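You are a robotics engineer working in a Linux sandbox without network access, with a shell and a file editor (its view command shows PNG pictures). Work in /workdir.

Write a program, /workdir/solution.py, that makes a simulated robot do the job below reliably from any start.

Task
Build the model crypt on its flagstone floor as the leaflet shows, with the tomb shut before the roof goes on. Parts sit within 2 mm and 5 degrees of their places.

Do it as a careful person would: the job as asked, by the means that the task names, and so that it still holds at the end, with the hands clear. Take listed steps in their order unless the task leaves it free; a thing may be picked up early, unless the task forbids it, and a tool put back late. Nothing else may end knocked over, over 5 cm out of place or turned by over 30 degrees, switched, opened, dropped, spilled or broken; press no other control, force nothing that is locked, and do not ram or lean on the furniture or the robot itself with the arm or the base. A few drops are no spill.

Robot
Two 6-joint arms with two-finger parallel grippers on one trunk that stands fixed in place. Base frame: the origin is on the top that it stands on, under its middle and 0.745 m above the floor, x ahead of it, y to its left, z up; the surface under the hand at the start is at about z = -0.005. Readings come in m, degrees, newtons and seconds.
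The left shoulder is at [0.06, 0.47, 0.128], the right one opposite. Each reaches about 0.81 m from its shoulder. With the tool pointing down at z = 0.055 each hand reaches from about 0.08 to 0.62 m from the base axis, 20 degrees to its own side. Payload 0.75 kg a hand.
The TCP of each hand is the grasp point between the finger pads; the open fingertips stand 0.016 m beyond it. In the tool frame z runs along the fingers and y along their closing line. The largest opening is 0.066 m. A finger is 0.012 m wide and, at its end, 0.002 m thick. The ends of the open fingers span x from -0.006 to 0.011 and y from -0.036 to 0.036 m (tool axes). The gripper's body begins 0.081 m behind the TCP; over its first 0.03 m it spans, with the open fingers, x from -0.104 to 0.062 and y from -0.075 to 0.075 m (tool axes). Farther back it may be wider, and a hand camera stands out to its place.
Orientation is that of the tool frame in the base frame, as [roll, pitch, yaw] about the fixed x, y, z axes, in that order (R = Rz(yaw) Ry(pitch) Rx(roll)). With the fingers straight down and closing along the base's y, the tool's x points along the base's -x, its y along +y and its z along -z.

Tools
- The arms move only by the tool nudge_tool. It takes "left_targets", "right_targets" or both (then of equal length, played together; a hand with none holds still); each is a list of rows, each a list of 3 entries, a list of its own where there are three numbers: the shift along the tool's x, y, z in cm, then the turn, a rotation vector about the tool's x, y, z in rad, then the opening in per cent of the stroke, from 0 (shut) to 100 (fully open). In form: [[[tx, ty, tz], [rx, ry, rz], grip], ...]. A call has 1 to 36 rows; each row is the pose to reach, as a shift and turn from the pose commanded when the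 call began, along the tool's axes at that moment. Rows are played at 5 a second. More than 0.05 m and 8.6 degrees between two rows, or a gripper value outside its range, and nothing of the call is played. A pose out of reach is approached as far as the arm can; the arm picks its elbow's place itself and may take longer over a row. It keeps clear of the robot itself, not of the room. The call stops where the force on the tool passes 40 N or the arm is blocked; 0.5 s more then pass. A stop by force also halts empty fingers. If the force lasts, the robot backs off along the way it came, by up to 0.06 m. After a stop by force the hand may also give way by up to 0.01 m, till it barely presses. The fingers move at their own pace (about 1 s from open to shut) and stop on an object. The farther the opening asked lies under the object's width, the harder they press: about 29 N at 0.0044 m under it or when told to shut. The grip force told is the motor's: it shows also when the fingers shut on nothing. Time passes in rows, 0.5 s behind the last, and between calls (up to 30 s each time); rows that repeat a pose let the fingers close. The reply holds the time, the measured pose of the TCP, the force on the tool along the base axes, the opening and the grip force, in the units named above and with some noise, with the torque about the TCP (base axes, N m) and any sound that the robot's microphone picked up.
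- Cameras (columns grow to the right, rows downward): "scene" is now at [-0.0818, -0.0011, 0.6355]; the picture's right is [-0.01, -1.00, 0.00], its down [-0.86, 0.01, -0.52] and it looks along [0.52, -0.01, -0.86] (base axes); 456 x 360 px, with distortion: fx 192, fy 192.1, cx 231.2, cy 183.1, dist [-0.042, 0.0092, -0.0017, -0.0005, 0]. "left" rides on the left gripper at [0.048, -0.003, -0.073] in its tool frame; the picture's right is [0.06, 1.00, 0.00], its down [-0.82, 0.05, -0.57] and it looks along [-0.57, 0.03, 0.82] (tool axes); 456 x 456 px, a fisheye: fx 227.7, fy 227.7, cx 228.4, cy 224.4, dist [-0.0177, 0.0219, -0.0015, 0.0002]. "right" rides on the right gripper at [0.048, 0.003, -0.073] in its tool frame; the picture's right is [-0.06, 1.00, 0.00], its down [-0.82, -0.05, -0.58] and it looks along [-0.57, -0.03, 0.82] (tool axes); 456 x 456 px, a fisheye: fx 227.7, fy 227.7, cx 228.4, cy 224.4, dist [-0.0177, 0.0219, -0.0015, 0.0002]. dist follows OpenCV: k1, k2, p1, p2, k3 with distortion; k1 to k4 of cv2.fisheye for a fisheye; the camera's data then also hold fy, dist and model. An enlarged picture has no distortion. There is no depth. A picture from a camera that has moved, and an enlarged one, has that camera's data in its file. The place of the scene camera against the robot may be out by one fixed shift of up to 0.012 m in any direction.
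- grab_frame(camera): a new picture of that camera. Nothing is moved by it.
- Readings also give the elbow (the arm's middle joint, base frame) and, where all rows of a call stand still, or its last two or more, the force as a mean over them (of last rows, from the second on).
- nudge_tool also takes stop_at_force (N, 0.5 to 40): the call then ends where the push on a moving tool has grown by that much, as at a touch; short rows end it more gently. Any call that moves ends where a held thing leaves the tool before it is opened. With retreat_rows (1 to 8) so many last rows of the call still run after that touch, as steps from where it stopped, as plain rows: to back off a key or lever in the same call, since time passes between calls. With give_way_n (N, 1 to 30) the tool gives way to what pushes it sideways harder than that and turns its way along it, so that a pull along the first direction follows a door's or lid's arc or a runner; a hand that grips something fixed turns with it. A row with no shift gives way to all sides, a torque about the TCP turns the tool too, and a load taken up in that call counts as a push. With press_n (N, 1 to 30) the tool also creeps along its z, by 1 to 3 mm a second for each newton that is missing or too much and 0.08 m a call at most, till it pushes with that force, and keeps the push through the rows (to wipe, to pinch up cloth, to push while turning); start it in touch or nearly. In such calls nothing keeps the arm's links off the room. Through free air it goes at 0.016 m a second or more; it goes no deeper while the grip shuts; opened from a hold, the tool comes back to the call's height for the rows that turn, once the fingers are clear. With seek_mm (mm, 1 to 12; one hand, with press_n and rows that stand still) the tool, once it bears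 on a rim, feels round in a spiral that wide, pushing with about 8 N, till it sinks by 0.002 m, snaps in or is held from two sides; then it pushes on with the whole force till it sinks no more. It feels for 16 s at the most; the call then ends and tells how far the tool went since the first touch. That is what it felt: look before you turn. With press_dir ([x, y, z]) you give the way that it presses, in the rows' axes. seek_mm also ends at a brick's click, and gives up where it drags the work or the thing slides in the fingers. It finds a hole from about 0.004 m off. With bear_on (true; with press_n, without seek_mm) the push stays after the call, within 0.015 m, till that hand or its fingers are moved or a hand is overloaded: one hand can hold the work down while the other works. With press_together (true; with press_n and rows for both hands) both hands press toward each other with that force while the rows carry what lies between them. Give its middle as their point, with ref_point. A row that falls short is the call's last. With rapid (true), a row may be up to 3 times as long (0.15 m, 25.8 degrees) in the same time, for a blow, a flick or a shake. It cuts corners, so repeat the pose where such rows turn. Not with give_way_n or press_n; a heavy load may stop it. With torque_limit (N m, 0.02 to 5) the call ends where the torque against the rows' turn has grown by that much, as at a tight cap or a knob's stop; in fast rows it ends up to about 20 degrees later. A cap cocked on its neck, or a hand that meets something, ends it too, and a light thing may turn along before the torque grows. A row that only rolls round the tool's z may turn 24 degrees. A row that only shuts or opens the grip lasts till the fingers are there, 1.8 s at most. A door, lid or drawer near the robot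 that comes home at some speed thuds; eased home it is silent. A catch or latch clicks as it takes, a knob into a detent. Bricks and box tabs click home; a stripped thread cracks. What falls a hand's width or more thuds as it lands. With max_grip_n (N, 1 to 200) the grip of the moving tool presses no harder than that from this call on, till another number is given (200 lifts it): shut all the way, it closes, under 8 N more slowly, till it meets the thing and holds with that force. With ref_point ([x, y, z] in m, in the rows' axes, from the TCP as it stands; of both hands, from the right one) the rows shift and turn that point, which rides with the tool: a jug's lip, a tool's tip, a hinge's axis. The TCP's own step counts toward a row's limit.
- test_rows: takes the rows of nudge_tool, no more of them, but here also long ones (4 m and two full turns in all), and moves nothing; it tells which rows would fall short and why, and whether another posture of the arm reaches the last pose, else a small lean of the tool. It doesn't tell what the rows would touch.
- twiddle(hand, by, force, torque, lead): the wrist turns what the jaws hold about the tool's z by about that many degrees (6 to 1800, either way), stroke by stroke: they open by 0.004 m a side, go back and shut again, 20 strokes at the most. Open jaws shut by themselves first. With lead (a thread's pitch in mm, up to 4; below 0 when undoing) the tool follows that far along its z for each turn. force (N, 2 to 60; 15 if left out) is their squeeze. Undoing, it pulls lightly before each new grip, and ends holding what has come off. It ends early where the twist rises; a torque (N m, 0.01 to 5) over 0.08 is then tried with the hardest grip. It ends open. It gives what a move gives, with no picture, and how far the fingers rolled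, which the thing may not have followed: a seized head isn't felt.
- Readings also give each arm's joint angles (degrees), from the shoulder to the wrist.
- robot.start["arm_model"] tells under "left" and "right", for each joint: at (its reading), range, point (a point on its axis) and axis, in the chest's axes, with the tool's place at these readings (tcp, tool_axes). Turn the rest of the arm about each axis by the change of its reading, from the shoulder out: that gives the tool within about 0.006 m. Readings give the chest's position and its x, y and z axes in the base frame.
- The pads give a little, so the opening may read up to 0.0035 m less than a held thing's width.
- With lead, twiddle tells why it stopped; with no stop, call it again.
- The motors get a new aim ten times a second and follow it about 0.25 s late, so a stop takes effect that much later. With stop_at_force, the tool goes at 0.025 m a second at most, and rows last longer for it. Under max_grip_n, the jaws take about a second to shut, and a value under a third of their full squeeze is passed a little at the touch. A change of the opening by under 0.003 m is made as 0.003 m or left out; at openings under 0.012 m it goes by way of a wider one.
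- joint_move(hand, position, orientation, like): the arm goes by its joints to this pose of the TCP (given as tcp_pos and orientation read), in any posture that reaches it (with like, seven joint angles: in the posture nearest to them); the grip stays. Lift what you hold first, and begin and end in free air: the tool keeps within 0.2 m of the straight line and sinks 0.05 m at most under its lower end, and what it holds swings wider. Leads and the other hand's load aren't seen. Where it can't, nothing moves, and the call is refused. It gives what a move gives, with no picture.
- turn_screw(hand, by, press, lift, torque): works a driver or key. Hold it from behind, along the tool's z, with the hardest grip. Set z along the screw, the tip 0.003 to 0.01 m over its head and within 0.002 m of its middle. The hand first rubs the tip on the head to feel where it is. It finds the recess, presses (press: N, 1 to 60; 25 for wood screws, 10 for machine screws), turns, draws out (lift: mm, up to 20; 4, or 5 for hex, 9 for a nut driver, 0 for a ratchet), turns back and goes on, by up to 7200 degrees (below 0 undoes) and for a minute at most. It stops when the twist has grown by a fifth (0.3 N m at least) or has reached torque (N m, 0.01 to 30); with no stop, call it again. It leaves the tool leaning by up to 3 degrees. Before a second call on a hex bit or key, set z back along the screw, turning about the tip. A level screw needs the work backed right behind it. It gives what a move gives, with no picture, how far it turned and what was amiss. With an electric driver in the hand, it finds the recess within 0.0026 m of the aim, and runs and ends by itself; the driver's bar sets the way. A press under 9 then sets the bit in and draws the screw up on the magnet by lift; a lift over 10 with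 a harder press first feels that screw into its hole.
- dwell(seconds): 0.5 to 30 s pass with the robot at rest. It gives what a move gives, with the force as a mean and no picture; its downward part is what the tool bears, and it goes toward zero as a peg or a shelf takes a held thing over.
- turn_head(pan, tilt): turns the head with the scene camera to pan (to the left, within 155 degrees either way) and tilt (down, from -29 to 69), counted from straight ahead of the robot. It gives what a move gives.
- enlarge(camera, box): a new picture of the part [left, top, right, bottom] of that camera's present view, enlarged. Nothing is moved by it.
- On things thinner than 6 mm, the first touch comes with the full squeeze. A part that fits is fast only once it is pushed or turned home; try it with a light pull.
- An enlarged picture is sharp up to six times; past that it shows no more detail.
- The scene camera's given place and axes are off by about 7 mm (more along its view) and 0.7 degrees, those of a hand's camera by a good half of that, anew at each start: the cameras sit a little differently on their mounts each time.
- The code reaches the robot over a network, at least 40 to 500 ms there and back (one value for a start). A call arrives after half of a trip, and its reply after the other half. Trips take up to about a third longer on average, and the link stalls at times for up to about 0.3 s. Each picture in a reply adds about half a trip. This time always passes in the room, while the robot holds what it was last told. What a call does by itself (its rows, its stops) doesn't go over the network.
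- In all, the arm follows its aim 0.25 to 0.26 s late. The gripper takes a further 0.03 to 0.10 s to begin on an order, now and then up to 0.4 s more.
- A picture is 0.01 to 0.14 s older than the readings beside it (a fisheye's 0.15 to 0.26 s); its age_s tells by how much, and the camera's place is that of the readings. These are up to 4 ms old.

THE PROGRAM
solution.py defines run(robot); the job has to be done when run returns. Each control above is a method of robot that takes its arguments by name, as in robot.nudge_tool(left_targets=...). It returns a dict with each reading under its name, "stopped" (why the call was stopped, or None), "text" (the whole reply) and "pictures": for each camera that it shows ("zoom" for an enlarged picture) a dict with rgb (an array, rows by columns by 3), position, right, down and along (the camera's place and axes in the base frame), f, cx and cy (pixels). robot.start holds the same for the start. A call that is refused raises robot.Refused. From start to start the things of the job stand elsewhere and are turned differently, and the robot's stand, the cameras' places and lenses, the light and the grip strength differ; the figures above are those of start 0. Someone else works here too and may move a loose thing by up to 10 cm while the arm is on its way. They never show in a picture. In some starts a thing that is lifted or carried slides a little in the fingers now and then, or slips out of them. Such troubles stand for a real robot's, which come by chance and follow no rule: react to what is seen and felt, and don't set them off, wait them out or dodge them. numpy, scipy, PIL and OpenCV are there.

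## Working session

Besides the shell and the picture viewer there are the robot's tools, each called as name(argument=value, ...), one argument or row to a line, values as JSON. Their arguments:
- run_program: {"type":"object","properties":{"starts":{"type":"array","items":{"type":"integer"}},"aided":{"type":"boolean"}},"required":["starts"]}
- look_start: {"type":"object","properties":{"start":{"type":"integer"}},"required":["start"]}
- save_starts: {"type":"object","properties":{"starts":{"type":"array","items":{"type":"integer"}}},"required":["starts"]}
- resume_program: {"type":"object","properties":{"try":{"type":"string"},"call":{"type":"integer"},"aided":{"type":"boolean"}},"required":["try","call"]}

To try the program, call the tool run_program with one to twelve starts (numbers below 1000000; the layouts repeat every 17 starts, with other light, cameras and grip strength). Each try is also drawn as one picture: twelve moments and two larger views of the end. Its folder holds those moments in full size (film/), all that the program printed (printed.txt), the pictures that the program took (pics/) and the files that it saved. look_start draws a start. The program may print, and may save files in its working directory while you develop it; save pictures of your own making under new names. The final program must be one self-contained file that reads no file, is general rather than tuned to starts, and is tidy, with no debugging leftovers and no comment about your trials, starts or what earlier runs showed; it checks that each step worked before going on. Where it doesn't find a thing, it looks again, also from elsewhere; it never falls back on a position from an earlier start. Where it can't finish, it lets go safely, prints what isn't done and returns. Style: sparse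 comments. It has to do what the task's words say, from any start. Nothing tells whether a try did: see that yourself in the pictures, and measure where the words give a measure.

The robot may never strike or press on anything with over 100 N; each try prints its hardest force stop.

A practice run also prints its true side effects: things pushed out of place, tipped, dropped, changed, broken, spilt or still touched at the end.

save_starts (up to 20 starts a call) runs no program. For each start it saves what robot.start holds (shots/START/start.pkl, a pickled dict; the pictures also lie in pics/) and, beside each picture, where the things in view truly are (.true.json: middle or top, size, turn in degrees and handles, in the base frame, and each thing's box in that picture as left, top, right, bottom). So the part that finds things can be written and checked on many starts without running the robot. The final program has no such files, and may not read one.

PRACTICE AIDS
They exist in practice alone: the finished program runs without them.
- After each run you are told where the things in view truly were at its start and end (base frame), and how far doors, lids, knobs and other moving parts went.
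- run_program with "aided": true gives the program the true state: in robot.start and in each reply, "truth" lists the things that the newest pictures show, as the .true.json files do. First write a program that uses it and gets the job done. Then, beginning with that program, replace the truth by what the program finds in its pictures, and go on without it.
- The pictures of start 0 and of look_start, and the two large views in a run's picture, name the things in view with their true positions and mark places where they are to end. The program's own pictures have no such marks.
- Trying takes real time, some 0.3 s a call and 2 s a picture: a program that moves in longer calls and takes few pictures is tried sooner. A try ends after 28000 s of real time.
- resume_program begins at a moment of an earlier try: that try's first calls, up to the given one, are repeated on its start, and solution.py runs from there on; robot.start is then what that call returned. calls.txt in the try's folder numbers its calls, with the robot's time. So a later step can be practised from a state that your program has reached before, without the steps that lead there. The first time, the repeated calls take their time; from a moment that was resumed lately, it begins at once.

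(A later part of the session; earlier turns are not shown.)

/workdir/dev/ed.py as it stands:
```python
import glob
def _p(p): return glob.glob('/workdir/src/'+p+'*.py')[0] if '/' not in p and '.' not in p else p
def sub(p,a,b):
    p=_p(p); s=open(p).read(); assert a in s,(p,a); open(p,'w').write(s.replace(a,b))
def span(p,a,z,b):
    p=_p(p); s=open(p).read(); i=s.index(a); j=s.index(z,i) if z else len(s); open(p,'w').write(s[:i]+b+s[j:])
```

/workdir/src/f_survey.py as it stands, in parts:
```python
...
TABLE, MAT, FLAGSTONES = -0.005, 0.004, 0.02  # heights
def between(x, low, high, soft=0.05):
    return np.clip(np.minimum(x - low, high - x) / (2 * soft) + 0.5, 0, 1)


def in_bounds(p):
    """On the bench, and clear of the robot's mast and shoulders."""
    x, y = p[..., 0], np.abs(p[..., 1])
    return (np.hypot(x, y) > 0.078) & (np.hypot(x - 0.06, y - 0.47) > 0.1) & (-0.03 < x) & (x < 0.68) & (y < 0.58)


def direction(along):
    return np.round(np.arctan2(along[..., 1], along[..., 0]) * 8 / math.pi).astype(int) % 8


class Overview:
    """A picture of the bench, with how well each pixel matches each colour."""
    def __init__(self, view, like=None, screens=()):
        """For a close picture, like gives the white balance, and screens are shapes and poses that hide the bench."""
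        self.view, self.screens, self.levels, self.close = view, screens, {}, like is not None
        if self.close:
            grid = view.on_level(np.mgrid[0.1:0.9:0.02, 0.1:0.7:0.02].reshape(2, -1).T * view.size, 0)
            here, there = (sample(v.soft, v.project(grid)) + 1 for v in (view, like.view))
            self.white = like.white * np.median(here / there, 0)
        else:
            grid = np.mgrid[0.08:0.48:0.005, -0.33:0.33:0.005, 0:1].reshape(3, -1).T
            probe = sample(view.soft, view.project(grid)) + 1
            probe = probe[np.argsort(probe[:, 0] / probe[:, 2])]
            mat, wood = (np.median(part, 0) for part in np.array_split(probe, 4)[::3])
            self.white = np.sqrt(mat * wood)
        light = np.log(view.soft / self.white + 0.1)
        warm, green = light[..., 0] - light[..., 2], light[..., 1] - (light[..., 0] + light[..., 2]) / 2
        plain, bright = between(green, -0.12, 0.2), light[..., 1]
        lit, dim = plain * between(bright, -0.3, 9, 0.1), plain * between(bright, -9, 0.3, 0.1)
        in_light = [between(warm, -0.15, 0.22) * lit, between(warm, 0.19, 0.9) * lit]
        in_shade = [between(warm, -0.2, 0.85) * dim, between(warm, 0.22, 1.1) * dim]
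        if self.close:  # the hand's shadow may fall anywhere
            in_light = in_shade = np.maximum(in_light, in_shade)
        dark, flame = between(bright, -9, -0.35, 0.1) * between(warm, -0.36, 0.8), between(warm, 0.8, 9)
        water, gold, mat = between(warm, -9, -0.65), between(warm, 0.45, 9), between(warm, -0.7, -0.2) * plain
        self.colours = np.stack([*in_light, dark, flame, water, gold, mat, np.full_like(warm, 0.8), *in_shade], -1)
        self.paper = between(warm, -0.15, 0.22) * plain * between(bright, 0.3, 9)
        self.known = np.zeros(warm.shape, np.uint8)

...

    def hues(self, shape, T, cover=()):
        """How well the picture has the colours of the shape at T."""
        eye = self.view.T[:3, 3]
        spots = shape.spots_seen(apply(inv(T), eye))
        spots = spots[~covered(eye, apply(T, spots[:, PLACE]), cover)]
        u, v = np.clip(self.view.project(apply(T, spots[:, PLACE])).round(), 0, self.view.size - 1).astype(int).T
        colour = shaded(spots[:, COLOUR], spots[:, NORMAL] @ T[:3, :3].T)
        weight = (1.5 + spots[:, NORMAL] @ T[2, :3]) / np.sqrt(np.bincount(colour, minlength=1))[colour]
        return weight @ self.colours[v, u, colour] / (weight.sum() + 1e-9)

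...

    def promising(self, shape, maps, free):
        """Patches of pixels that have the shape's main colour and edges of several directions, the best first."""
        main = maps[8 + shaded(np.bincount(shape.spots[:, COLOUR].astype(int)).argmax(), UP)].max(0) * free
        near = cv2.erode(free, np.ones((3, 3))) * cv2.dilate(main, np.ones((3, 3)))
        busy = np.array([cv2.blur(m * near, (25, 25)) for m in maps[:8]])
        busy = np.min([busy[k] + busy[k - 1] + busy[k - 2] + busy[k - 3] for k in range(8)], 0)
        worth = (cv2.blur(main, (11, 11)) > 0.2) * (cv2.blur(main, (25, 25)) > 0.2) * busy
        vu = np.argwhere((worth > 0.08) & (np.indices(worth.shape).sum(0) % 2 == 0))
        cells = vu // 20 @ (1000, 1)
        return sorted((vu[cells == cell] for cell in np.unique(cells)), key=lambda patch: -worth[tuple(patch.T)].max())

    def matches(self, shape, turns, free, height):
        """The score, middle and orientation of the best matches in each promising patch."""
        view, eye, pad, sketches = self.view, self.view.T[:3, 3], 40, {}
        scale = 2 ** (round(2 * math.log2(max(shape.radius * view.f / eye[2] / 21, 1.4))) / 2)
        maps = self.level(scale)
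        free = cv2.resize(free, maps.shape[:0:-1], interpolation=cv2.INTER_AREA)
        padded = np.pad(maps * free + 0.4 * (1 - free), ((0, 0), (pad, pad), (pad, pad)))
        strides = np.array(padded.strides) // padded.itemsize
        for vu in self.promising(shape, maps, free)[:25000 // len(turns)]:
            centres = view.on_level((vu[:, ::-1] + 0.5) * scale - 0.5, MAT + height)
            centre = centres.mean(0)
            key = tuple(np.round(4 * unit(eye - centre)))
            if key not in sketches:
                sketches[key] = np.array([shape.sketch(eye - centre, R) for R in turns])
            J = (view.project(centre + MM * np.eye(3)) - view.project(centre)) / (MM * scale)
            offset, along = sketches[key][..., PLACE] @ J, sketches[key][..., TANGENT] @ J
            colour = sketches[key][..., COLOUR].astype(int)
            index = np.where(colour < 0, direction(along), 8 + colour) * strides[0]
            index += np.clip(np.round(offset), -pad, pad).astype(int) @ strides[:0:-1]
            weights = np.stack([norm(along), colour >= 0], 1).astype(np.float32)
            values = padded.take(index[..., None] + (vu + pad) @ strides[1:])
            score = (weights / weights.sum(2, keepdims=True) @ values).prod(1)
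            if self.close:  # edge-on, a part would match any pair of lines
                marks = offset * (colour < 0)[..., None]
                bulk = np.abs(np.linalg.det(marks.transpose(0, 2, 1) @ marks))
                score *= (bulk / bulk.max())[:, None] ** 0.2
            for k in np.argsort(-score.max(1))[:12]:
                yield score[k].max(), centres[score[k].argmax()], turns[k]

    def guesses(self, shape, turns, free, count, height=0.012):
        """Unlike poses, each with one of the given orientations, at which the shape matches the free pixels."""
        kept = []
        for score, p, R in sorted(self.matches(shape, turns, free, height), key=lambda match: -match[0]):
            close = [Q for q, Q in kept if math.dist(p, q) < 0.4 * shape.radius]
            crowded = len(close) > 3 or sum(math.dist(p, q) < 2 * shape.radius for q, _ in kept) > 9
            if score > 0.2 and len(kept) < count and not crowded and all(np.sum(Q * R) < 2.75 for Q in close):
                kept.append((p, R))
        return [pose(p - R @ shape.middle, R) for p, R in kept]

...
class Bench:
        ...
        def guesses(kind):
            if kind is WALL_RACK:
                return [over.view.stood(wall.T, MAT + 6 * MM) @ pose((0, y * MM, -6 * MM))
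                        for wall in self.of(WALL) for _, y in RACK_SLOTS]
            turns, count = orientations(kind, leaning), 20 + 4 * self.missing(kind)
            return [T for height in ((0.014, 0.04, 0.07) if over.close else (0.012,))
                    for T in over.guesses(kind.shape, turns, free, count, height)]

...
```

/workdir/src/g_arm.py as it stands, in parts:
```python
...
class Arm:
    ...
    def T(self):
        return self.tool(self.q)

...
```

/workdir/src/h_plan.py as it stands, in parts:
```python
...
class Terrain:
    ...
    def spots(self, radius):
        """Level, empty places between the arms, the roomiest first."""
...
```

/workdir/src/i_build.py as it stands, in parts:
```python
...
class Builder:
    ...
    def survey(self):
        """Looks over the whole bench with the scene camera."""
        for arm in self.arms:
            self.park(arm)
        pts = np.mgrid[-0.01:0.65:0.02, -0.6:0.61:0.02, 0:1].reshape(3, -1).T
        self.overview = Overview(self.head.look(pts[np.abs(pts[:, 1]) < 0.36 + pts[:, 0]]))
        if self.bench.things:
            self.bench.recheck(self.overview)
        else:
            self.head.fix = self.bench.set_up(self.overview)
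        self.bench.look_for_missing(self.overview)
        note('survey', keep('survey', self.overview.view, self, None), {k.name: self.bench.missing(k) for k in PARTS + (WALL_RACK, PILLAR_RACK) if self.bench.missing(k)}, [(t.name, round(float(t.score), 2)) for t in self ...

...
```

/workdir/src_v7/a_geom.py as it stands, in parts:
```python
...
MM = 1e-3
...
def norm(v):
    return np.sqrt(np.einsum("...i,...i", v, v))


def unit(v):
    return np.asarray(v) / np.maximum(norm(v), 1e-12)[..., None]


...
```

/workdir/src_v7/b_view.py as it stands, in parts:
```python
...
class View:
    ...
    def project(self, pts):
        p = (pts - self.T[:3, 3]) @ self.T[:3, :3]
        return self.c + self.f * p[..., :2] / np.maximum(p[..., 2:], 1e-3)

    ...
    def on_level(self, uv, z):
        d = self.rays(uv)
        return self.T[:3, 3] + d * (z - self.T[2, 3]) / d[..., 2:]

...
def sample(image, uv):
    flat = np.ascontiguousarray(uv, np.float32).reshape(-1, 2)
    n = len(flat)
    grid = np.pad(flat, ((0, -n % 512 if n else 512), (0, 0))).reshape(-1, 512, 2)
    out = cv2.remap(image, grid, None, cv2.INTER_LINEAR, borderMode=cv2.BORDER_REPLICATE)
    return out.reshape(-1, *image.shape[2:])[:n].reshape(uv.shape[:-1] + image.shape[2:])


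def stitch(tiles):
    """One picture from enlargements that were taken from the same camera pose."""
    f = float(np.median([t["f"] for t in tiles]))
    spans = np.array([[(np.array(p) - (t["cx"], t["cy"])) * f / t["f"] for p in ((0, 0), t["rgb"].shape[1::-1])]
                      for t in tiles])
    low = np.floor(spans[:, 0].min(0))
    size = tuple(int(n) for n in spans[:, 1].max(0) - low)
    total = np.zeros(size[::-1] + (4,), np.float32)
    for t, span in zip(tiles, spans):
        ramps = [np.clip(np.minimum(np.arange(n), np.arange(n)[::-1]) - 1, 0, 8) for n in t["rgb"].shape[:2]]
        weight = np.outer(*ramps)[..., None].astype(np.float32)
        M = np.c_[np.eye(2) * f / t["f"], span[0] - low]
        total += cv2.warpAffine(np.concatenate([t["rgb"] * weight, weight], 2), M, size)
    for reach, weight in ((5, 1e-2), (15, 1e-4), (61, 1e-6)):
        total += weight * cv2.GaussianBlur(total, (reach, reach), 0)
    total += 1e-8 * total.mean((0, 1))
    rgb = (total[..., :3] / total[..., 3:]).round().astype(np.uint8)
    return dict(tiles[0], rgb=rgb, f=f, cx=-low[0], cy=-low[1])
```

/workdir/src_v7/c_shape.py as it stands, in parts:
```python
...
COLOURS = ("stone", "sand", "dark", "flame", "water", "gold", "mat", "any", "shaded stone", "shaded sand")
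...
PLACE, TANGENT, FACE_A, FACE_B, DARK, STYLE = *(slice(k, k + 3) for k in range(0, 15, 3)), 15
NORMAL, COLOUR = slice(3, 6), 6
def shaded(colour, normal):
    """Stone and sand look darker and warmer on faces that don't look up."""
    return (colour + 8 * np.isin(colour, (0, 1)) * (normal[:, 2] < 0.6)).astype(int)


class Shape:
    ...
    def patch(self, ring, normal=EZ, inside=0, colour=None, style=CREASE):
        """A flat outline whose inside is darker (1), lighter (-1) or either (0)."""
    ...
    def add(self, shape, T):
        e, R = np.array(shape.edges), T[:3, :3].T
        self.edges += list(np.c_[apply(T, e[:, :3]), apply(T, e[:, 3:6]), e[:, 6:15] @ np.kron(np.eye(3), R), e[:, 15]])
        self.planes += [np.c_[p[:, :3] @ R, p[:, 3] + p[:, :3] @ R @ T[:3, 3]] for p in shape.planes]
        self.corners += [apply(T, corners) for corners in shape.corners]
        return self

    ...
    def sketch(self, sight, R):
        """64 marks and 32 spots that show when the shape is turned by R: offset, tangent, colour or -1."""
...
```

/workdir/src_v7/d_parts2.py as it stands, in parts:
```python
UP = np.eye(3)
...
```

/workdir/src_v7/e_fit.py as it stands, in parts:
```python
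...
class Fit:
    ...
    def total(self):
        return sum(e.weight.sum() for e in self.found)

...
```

```bash
cd /workdir; cat src/c_shape.py; grep -n "colours\|\.paper" src/*.py dev/d[1-9].py | cut -c1-170; cat dev/d1.py dev/d4.py dev/d2.py
```

```text
# ---------------------------------------------------------------- shapes

FINE, CREASE, OUTLINE = -1, 0, 1
COLOURS = ("stone", "sand", "dark", "flame", "water", "gold", "mat", "any", "shaded stone", "shaded sand")
# Columns of the marks along a shape's edges, and of the spots on its faces.
PLACE, TANGENT, FACE_A, FACE_B, DARK, STYLE = *(slice(k, k + 3) for k in range(0, 15, 3)), 15
NORMAL, COLOUR = slice(3, 6), 6


def shaded(colour, normal):
    """Stone and sand look darker and warmer on faces that don't look up."""
    return (colour + 8 * np.isin(colour, (0, 1)) * (normal[:, 2] < 0.6)).astype(int)


class Shape:
    """Convex solids and visible edges, given in mm and kept in m."""

    def __init__(self):
        self.planes, self.corners, self.edges, self.spots, self.cache = [], [], [], np.zeros((0, 7)), {}

    def edge(self, a, b, n1=EZ, n2=None, dark=(0, 0, 0), style=CREASE):
        """dark points to the darker side if that is known."""
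        self.edges.append(np.r_[np.multiply(a, MM), np.multiply(b, MM), n1, n1 if n2 is None else n2, dark, style])

    def patch(self, ring, normal=EZ, inside=0, colour=None, style=CREASE):
        """A flat outline whose inside is darker (1), lighter (-1) or either (0)."""
        ring = np.array(ring, float)
        for a, b in zip(ring, np.roll(ring, -1, 0)):
            side = unit(np.cross(normal, b - a))
            self.edge(a, b, normal, dark=side * inside * np.sign(side @ (ring.mean(0) - a)), style=style)
        if colour:
            self.paint(ring, normal, colour)

    def paint(self, ring, normal, colour):
        """Spreads spots of a colour over a face, in place of those that were there."""
        sides = np.roll(ring, -1, 0) - ring
        inward = unit(np.cross(normal, sides))
        inward *= np.sign(np.sum(inward * (ring.mean(0) - ring), 1))[:, None]

        def depth(pts):
            return (pts @ inward.T - np.sum(inward * ring, 1)).min(1) - 3 * np.abs((pts - ring[0]) @ normal)

        reach = norm(ring - ring.mean(0)).max()
        steps = np.arange(-12, 13) * max(2.5, reach / 12)
        u = unit(sides[np.argmax(norm(sides))])
        pts = (ring.mean(0) + steps[:, None, None] * u + steps[:, None] * np.cross(normal, u)).reshape(-1, 3)
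        pts = pts[depth(pts) > 0.9]
        fresh = np.c_[pts * MM, np.tile(np.r_[normal, COLOURS.index(colour)], (len(pts), 1))]
        self.spots = np.r_[self.spots[depth(self.spots[:, PLACE] / MM) < -1.5], fresh]

    def loft(self, *rings, colour=None, smooth=False, lines=True, skip=()):
        """The convex solid through rings of equally many corners; skip lists rings that show no edge."""
        rings = np.array(rings, float)
        middle, n = rings.mean((0, 1)), rings.shape[1]

        def face(pts):
            normal = unit(np.cross(pts - pts[0], np.roll(pts, -1, 0) - pts[0]).sum(0))
            normal *= np.sign(normal @ (pts.mean(0) - middle))
            planes.append(np.r_[normal, (rings @ normal).max() * MM])
            if colour:
                self.paint(pts, normal, colour)
            return normal

        planes = []
        bands = [[face(rings[0])] * n]
        for a, b in zip(rings, rings[1:]):
            bands.append([face(np.array([a[i - 1], a[i], b[i], b[i - 1]])) for i in range(n)])
        bands.append([face(rings[-1])] * n)
        for k, i in itertools.product(range(len(rings) * lines), range(n)):
            if k not in skip:
                soft = bands[k][i] @ bands[k + 1][i] > 0.85
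                self.edge(rings[k, i - 1], rings[k, i], bands[k][i], bands[k + 1][i], style=OUTLINE * soft)
            if k:
                self.edge(rings[k - 1, i], rings[k, i], bands[k][i], bands[k][(i + 1) % n], style=OUTLINE * smooth)
        self.planes.append(np.array(planes))
        self.corners.append(rings.reshape(-1, 3) * MM)
        return self

    def box(self, x, y, z, **how):
        return self.loft(*[[(x[0], y[0], h), (x[1], y[0], h), (x[1], y[1], h), (x[0], y[1], h)] for h in z], **how)

    def add(self, shape, T):
        e, R = np.array(shape.edges), T[:3, :3].T
        self.edges += list(np.c_[apply(T, e[:, :3]), apply(T, e[:, 3:6]), e[:, 6:15] @ np.kron(np.eye(3), R), e[:, 15]])
        self.planes += [np.c_[p[:, :3] @ R, p[:, 3] + p[:, :3] @ R @ T[:3, 3]] for p in shape.planes]
        self.corners += [apply(T, corners) for corners in shape.corners]
        return self

    def done(self):
        self.vertices = np.concatenate(self.corners)
        self.low, self.high = self.vertices.min(0), self.vertices.max(0)
        self.middle, self.radius = (self.low + self.high) / 2, norm(self.high - self.low) / 2
        return self

    def marks(self, spacing):
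        level = round(2 * math.log2(max(spacing, 0.4 * MM) / MM))
        if level not in self.cache:
            e = np.array(self.edges)
            count = np.maximum(np.round(norm(e[:, 3:6] - e[:, :3]) / (MM * 2 ** (level / 2))), 1).astype(int)
            t = np.concatenate([(np.arange(n) + 0.5) / n for n in count])[:, None]
            e = np.repeat(e, count, 0)
            self.cache[level] = np.c_[e[:, :3] * (1 - t) + e[:, 3:6] * t, unit(e[:, 3:6] - e[:, :3]), e[:, 6:]]
        return self.cache[level]

    def hides(self, eye, pts, grow=-0.08 * MM):
        """Which of the points lie behind this shape as seen from eye (all in its own frame)."""
        d = pts - eye
        t = np.clip(d @ (self.middle - eye) / np.sum(d * d, 1), 0, 1)
        near = np.flatnonzero(norm(eye + d * t[:, None] - self.middle) < self.radius + abs(grow))
        hidden = np.zeros(len(pts), bool)
        for planes in self.planes if len(near) else ():
            room = (planes[:, 3] + grow - planes[:, :3] @ eye)[:, None]
            rate = planes[:, :3] @ d[near].T + 1e-15
            t = room / rate
            hidden[near] |= np.where(rate < 0, t, 0).max(0) < np.where(rate > 0, t, 1).min(0)
        return hidden

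    def distance(self, pts):
        """A lower bound of each point's distance from the shape; negative inside."""
        return np.min([(p[:, :3] @ pts.T - p[:, 3:]).max(0) for p in self.planes], 0)

    def seen(self, eye, spacing):
        m = self.marks(spacing)
        sight = unit(eye - m[:, PLACE])
        a, b = np.sum(sight * m[:, FACE_A], 1), np.sum(sight * m[:, FACE_B], 1)
        m = m[np.where(m[:, STYLE] == OUTLINE, a * b < 0, np.maximum(a, b) > 0.1)]
        return m[~self.hides(eye, m[:, PLACE])]

    def spots_seen(self, eye):
        s = self.spots[np.sum(unit(eye - self.spots[:, PLACE]) * self.spots[:, NORMAL], 1) > 0.25]
        return s[~self.hides(eye, s[:, PLACE])]

    def sketch(self, sight, R):
        """64 marks and 32 spots that show when the shape is turned by R: offset, tangent, colour or -1."""
        key = tuple(np.round(5 * unit(sight @ R)))
        if key not in self.cache:
            eye = sight @ R + self.middle
            marks, spots = self.seen(eye, self.radius / 14), self.spots_seen(eye)
            marks, spots = thinned(marks[marks[:, STYLE] != FINE], 64), thinned(spots[np.argsort(spots[:, COLOUR])], 32)
            rows = np.zeros((96, 7)) - np.eye(7)[COLOUR]
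            rows[:len(marks), :COLOUR] = np.c_[marks[:, PLACE] - self.middle, marks[:, TANGENT]]
            rows[64:64 + len(spots)] = np.c_[spots[:, PLACE] - self.middle, spots[:, NORMAL], spots[:, COLOUR]]
            self.cache[key] = rows
        rows = self.cache[key]
        ways, colours = rows[:, TANGENT] @ R.T, rows[:, COLOUR]
        return np.c_[rows[:, PLACE] @ R.T, ways * (colours < 0)[:, None], shaded(colours, ways)]


def thinned(rows, count):
    return rows[np.linspace(0, len(rows) - 1, min(count, len(rows))).astype(int)]


def oblong(w, d, z, at=(0, 0)):
    return [(at[0] + x * w / 2, at[1] + y * d / 2, z) for x, y in ((-1, -1), (1, -1), (1, 1), (-1, 1))]


def circle(r, z, at=(0, 0), n=24):
    return [(at[0] + r * math.cos(a), at[1] + r * math.sin(a), z) for a in np.arange(n) * 2 * math.pi / n]


def upright(x, z, y):
    return [(x[0], y, z[0]), (x[1], y, z[0]), (x[1], y, z[1]), (x[0], y, z[1])]
src/c_shape.py:147:        ways, colours = rows[:, TANGENT] @ R.T, rows[:, COLOUR]
src/c_shape.py:148:        return np.c_[rows[:, PLACE] @ R.T, ways * (colours < 0)[:, None], shaded(colours, ways)]
src/f_survey.py:48:        self.colours = np.stack([*in_light, dark, flame, water, gold, mat, np.full_like(warm, 0.8), *in_shade], -1)
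src/f_survey.py:49:        self.paper = between(warm, -0.15, 0.22) * plain * between(bright, 0.3, 9)
src/f_survey.py:65:            self.levels[scale] = np.array(maps + [small(self.colours[..., k]) for k in range(len(COLOURS))])
src/f_survey.py:69:        """How well the picture has the colours of the shape at T."""
src/f_survey.py:76:        return weight @ self.colours[v, u, colour] / (weight.sum() + 1e-9)
src/f_survey.py:270:        mask = cv2.morphologyEx((over.colours[..., COLOURS.index("mat")] > 0.5).astype(np.uint8),
src/f_survey.py:285:        paper = (sample(over.paper, uv) * over.view.holds(uv)).max(0)
dev/d7.py:23:        o.levels={}; col=o.colours.copy()
dev/d7.py:25:            for i in (0,1): o.colours[...,i]=o.colours[...,8+i]=np.maximum(o.colours[...,i],o.colours[...,8+i])
dev/d7.py:34:        res.append('%s %2.0f(%2d)'%(var,*min(d+[(99,0)]))); o.colours=col
from lib import *
from multiprocessing import Pool
cv2.setNumThreads(1)
def one(d):
    t0=time.time(); b=Bench(); o=Overview(View(d['pic'])); b.set_up(o); t1=time.time()
    b.look_for_missing(o); t2=t3=time.time(); rest=[]; KINDS=(FLOOR,LEAFLET,PILLAR_RACK,WALL_RACK)+PARTS
    t=d['truth'][0]; C=b.things[0].T@inv(pose(t['centre'],rz(t['yaw']*DEG))@pose([0,.005,.008]))
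    e=np.array([min((x.middle-apply(C,t['centre']) for x in b.things),key=norm)/MM for t in d['truth'][1:]])
    print(d['name'],len(b.things),'t %.0f %.0f %.0f %.0f'%(t1-t0,t2-t1,t3-t2,time.time()-t3),' '.join('%s%.0f'%(k.name[:3],100*min([x.score for x in b.of(k)]+[9]) if len(b.of(k))==k.count else -1) for k in KINDS[1:]),'|',[(x.name[:4],round(float(x.score),2)) for x in rest],np.abs(e).max(0).round(1),''.join(w.name[0] if w.T[2,2]>0 else w.name[0].upper() for w in sorted(b.of(WALL),key=lambda w:w.T[0,3]+np.sign(w.T[1,3]))),[(delta(np.eye(4),inv(b.mat)@x.T)/U)[[0,1,5]].round() for x in b.of(LEAFLET)],flush=True)
    low=[]; allth=list(b.things); b.things.remove(b.of(LEAFLET)[0])
    for x in b.things:
        if x.score<(.42 if x.kind is WALL else .5):
            im=draw(o.view,[(x.shape,x.T)],2,crop=300); cv2.putText(im,'%s %.2f'%(d['name'],x.score),(3,20),0,.6,(255,255,0),2); low.append(im)
    return draw(o.view,[(x.shape,x.T) for x in b.things],1)[-1100:-200],(o.view.T,b.mat,b.mat_half,[(x.name,x.T) for x in allth]),low
D=[d for d in load('ov.pkl') if not sys.argv[1:] or d['name'] in sys.argv[1:]]
R=Pool(2).map(one,D,1)
if len(R)>10: pickle.dump({d['name']:r[1] for d,r in zip(D,R)},open('det.pkl','wb')); show(sum([r[2] for r in R],[])[:24],6)
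else: show([r[0] for r in R],1)
from d2 import *
import lib
lib.note=lambda *a:None
def one(a):
    run,ks,K,name,true=a; kind=KINDS[name]; t0=time.time()
    S=[setup(run,k,ks) for k in K]; B=S[0][0].bench
    if not B.missing(kind): B.things.remove(B.of(kind)[-1])
    sus=B.confirm([s[2] for s in S])
    good=[norm(t.middle/MM-true)<7 for t in sus]
    r=sorted(sus,key=lambda t:-t.score)
    rest=[t for t in r if norm(t.middle-r[0].middle)>4*MM or misfit(t,t.T,r[0].T)[2]>15]
    print(run[-3:],K,'%.0fs'%(time.time()-t0),''.join('X' if g and t.score>.33 else 'x' if g else '.' for g,t in zip(good,sus)),[('%.2f'%t.score,(t.middle/MM).round()) for t in r[:1]+rest[:2]],flush=True)
    return draw(S[0][2].view,[(t.shape,t.T) for t in r[:1]],1)
J=[('027_start119',18,(19,20,21),'lid',(430,12,35)),('027_start128',18,(19,24,31),'lid',(446,262,38)),('027_start123',145,(141,142,143),'lid',(421,75,35)),('027_start123',145,(146,147,148),'lid',(421,75,35)),('027_start123',145,(144,147,143),'lid',(421,75,35)),('027_start128',18,(21,25,26),'lid',(446,262,38))]
if __name__=='__main__':
    show(Pool(2).map(one,eval(sys.argv[1]) if sys.argv[1:] else J,1),4)
from t6 import *
from multiprocessing import Pool
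cv2.setNumThreads(1)
def setup(run,k,ks=None):
    b,A,v,s,d=builder_of(run,k)
    o=Overview(v,Overview(kload(run,ks)['v']),[(finger_shape(A.width),A.T)]) if ks else Overview(v)
    return b,A,o
def one(a):
    run,k,ks,name=a; kind=KINDS[name]
    b,A,o=setup(run,k,ks); B=b.bench
    if not B.missing(kind): B.things.remove(B.of(kind)[-1])
    t0=time.time(); B.look_for_missing(o)
    c=B.of(kind)[-1:] if not B.missing(kind) else sorted(B.hints,key=lambda t:-t.score)[:1]
    print(a,'%.0fs'%(time.time()-t0),'missing' if B.missing(kind) else 'FOUND',[('%.2f'%t.score,(t.middle/MM).round()) for t in c],flush=True)
    return draw(o.view,[(t.shape,t.T) for t in c],1,crop=456 if c and not ks else None)
if __name__=='__main__':
    J=eval(sys.argv[1])
    show(Pool(2).map(one,J,1),4)
```

```bash
cd /workdir/dev; grep -n '"mat"\|"any"' ../src/*.py | cut -c1-150; python3 - <<'E'
from ed import *
sub('c','''"any", "shaded stone", "shaded sand")''','''"any", "shaded stone", "shaded sand", "paper")''')
span('f','        light = np.log(view.soft / self.white + 0.1)','    def hues(','''        self.colours = np.concatenate([self.likeness(strip) for strip in np.array_split(view.soft, 20)], 1)
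        self.known = np.zeros(self.colours.shape[1:], np.uint8)

    def likeness(self, rgb):
        """How well each pixel matches each of the colours, from 0 to 255."""
        light = np.log(rgb / self.white + 0.1)
        warm, green = light[..., 0] - light[..., 2], light[..., 1] - (light[..., 0] + light[..., 2]) / 2
        plain, bright = between(green, -0.12, 0.2), light[..., 1]
        lit, dim = plain * between(bright, -0.3, 9, 0.1), plain * between(bright, -9, 0.3, 0.1)
        in_light = [between(warm, -0.15, 0.22) * lit, between(warm, 0.19, 0.9) * lit]
        in_shade = [between(warm, -0.2, 0.85) * dim, between(warm, 0.22, 1.1) * dim]
        if self.close:  # the hand's shadow may fall anywhere
            in_light = in_shade = np.maximum(in_light, in_shade)
        dark, flame = between(bright, -9, -0.35, 0.1) * between(warm, -0.36, 0.8), between(warm, 0.8, 9)
        water, gold, mat = between(warm, -9, -0.65), between(warm, 0.45, 9), between(warm, -0.7, -0.2) * plain
        paper = between(warm, -0.15, 0.22) * plain * between(bright, 0.3, 9)
        return in_bytes(np.array([*in_light, dark, flame, water, gold, mat, np.full_like(warm, 0.8), *in_shade, paper]))

    def level(self, scale):
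        """Edge strength in eight directions and the colour maps, at 1 / scale of the size."""
        def small(image):
            return cv2.resize(image, None, fx=1 / scale, fy=1 / scale, interpolation=cv2.INTER_AREA)

        def edges(k):
            found = power / (power + 150) * np.sin(angle - k * math.pi / 8) ** 10
            found *= small(255 * (self.known >> k & 1)) < 51
            return in_bytes(0.35 * found + 0.65 * cv2.dilate(found, np.ones((3, 3))))

        if scale not in self.levels:
            tensor = sum((cv2.Scharr(channel, -1, 1, 0) + 1j * cv2.Scharr(channel, -1, 0, 1)) ** 2
                         for channel in (small(self.view.soft[..., k]) / 32 for k in range(3)))
            power, angle = np.abs(tensor), np.angle(tensor) / 2
            self.levels[scale] = [*map(edges, range(8)), *map(small, self.colours)]
        return self.levels[scale]

''')
sub('f','return weight @ self.colours[v, u, colour] / (weight.sum() + 1e-9)','return weight @ self.colours[colour, v, u] / (255 * weight.sum() + 1e-9)')
sub('f','''def in_bounds(p):''','''def in_bytes(shares):
    return (255 * shares + 0.5).astype(np.uint8)


def in_bounds(p):''')
span('f','    def promising(','    def guesses(','''    def promising(self, shape, maps, free):
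        """Patches of pixels that have the shape's main colour and edges of several directions, the best first."""
        colours = shaded(np.bincount(shape.spots[:, COLOUR].astype(int)).argmax(), UP)
        main = np.max([maps[8 + colour] for colour in colours], 0) * free / 255
        near = cv2.erode(free, np.ones((3, 3))) * cv2.dilate(main, np.ones((3, 3))) / 255
        fans = (cv2.blur(sum(near * maps[(k + i) % 8] for i in range(4)), (25, 25)) for k in range(8))
        worth = functools.reduce(np.minimum, fans) * (cv2.blur(main, (11, 11)) > 0.2) * (cv2.blur(main, (25, 25)) > 0.2)
        vu = np.argwhere(worth > 0.08)
        vu = vu[vu.sum(1) % 2 == 0]
        cells = vu // 20 @ (1000, 1)
        return sorted((vu[cells == cell] for cell in np.unique(cells)), key=lambda patch: -worth[tuple(patch.T)].max())

    def matches(self, shape, turns, free, height):
        """The score, middle and orientation of the best matches in each promising patch."""
        view, eye, pad, sketches = self.view, self.view.T[:3, 3], 40, {}
        scale = 2 ** (round(2 * math.log2(max(shape.radius * view.f / eye[2] / 21, 1.4))) / 2)
        maps = self.level(scale)
        free = cv2.resize(free, maps[0].shape[::-1], interpolation=cv2.INTER_AREA)
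        patches = self.promising(shape, maps, free)[:25000 // len(turns)]
        padded = np.zeros((len(maps), *np.add(free.shape, 2 * pad)), np.uint8)
        for layer, values in zip(padded, maps):
            layer[pad:-pad, pad:-pad] = values * free + 102 * (1 - free)
        for vu in patches:
            centres = view.on_level((vu[:, ::-1] + 0.5) * scale - 0.5, MAT + height)
            centre = centres.mean(0)
            key = tuple(np.round(4 * unit(eye - centre)))
            if key not in sketches:
                sketches[key] = np.array([shape.sketch(eye - centre, R) for R in turns], np.float32)
            J = (view.project(centre + MM * np.eye(3)) - view.project(centre)) / (MM * scale)
            offset, along = sketches[key][..., PLACE] @ J, sketches[key][..., TANGENT] @ J
            colour = sketches[key][..., COLOUR].astype(int)
            index = np.where(colour < 0, direction(along), 8 + colour) * padded.strides[0]
            index += np.clip(np.round(offset), -pad, pad).astype(int) @ padded.strides[:0:-1]
            weights = np.stack([norm(along), colour >= 0], 1).astype(np.float32)
            weights /= 255 * weights.sum(2, keepdims=True)
            origins = (vu + pad) @ padded.strides[1:]
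            score = np.concatenate([weights[k:k + 20] @ padded.take(index[k:k + 20, :, None] + origins)
                                    for k in range(0, len(turns), 20)]).prod(1)
            if self.close:  # edge-on, a part would match any pair of lines
                marks = offset * (colour < 0)[..., None]
                bulk = np.abs(np.linalg.det(marks.transpose(0, 2, 1) @ marks))
                score *= (bulk / bulk.max())[:, None] ** 0.2
            for k in np.argsort(-score.max(1))[:12]:
                yield score[k].max(), centres[score[k].argmax()], turns[k]

''')
sub('f','''(over.colours[..., COLOURS.index("mat")] > 0.5)''','''(over.colours[COLOURS.index("mat")] > 127)''')
sub('f','sample(over.paper, uv)','sample(over.colours[COLOURS.index("paper")], uv)')
sub('i','''        self.overview = Overview(self.head''','''        self.overview = None  # frees its memory first
        self.overview = Overview(self.head''')
sub('b','''    rgb = (total[..., :3] / total[..., 3:]).round().astype(np.uint8)
''','''    rgb = np.dstack([(total[..., k] / total[..., 3]).round().astype(np.uint8) for k in range(3)])
''')
E
sed -i 's/^o=Overview(v); B.look/o=None; o=Overview(v); B.look/' mem.py; timeout 500 python3 mem.py 042_start143
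```

```text
../src/c_shape.py:6:COLOURS = ("stone", "sand", "dark", "flame", "water", "gold", "mat", "any", "shaded stone", "shaded sand")
../src/d_parts.py:71:            s.patch(upright((-half, half), (sill, 45), e * 4.85), e * EY, colour="any")
../src/f_survey.py:270:        mask = cv2.morphologyEx((over.colours[..., COLOURS.index("mat")] > 0.5).astype(np.uint8),
import [96, 96, 47]
24 tiles [109, 109, 59]
stitch (1313, 2470, 3) [141, 262, 89] 0.7713170051574707
view [179, 216, 126]
over [220, 245, 167] 0.8978667259216309
set_up [225, 225, 167] 1.8325445652008057
search [238, 238, 180] 9 [] 8.331225633621216
search [238, 238, 180] 11 [] 8.896981954574585
search [279, 295, 221] 24 [] 23.580130338668823
search [288, 288, 230] 25 [] 24.774420261383057
search [288, 288, 230] 25 [] 24.7829532623291
search [288, 288, 230] 25 [] 24.79049777984619
missing [288, 288, 230] 24.79301142692566
floor 0.0 [312. -38.  12.]; leaflet 0.0 [ 570. -153.  135.]; pillar rack 0.8 [238. 262.  11.]; roof 0.651 [ 420. -211.   21.]; window wall 0.615 [ 312. -191.   38.]; plain wall 0.599 [ 262. -190.   38.]; window wall 0.531 [397. 239.  37.]; door wall 0.508 [ 212. -189.   38.]; barred wall 0.489 [348. 240.  37.]; wall rack 0.617 [ 261. -190.   11.]; wall rack 0.569 [398. 239.  11.]; pillar 0.646 [119. 202.   5.]; lid 0.64 [449. 432.  13.]; tomb 0.633 [316. 403.  14.]; pillar 0.63 [111.  12.   7.]; pillar 0.624 [111. 238.   6.]; well 0.622 [ 72. 316.   6.]; pillar 0.609 [178. 145.  39.]; brazier 0.6 [ 202. -352.   22.]; battlement 0.56 [ 475. -379.   16.]; pillar 0.557 [154.  97.  30.]; battlement 0.55 [ 474. -306.   16.]; plain wall 0.546 [446. 238.  37.]; pillar 0.523 [230.  97.  39.]; brazier 0.499 [ 423. -427.    6.]; 
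search [291, 291, 233] 23 [] 27.63309335708618
search [291, 291, 233] 23 [] 27.641838788986206
search [291, 291, 233] 25 [] 31.622546911239624
search [291, 291, 233] 25 [] 31.63041353225708
search [291, 291, 233] 25 [] 31.637715816497803
search [291, 291, 233] 25 [] 31.644789695739746
again [291, 291, 233] 31.645689487457275
terrain [291, 291, 233]
```

```bash
cd /workdir && ls && wc -l src/*.py && free -m
```

```text
dev
pics
runs
shots
solution.py
src
src_v1
src_v2
src_v3
src_v4
src_v5
src_v6
src_v7
start0
   146 src/a_geom.py
    70 src/b_view.py
   164 src/c_shape.py
   158 src/d_parts.py
   120 src/d_parts2.py
   204 src/e_fit.py
   458 src/f_survey.py
   258 src/g_arm.py
   311 src/h_plan.py
   586 src/i_build.py
    41 src/z_dev.py
  2516 total
               total        used        free      shared  buff/cache   available
Mem:            3984         384        3124          13         731        3599
Swap:              0           0           0
```

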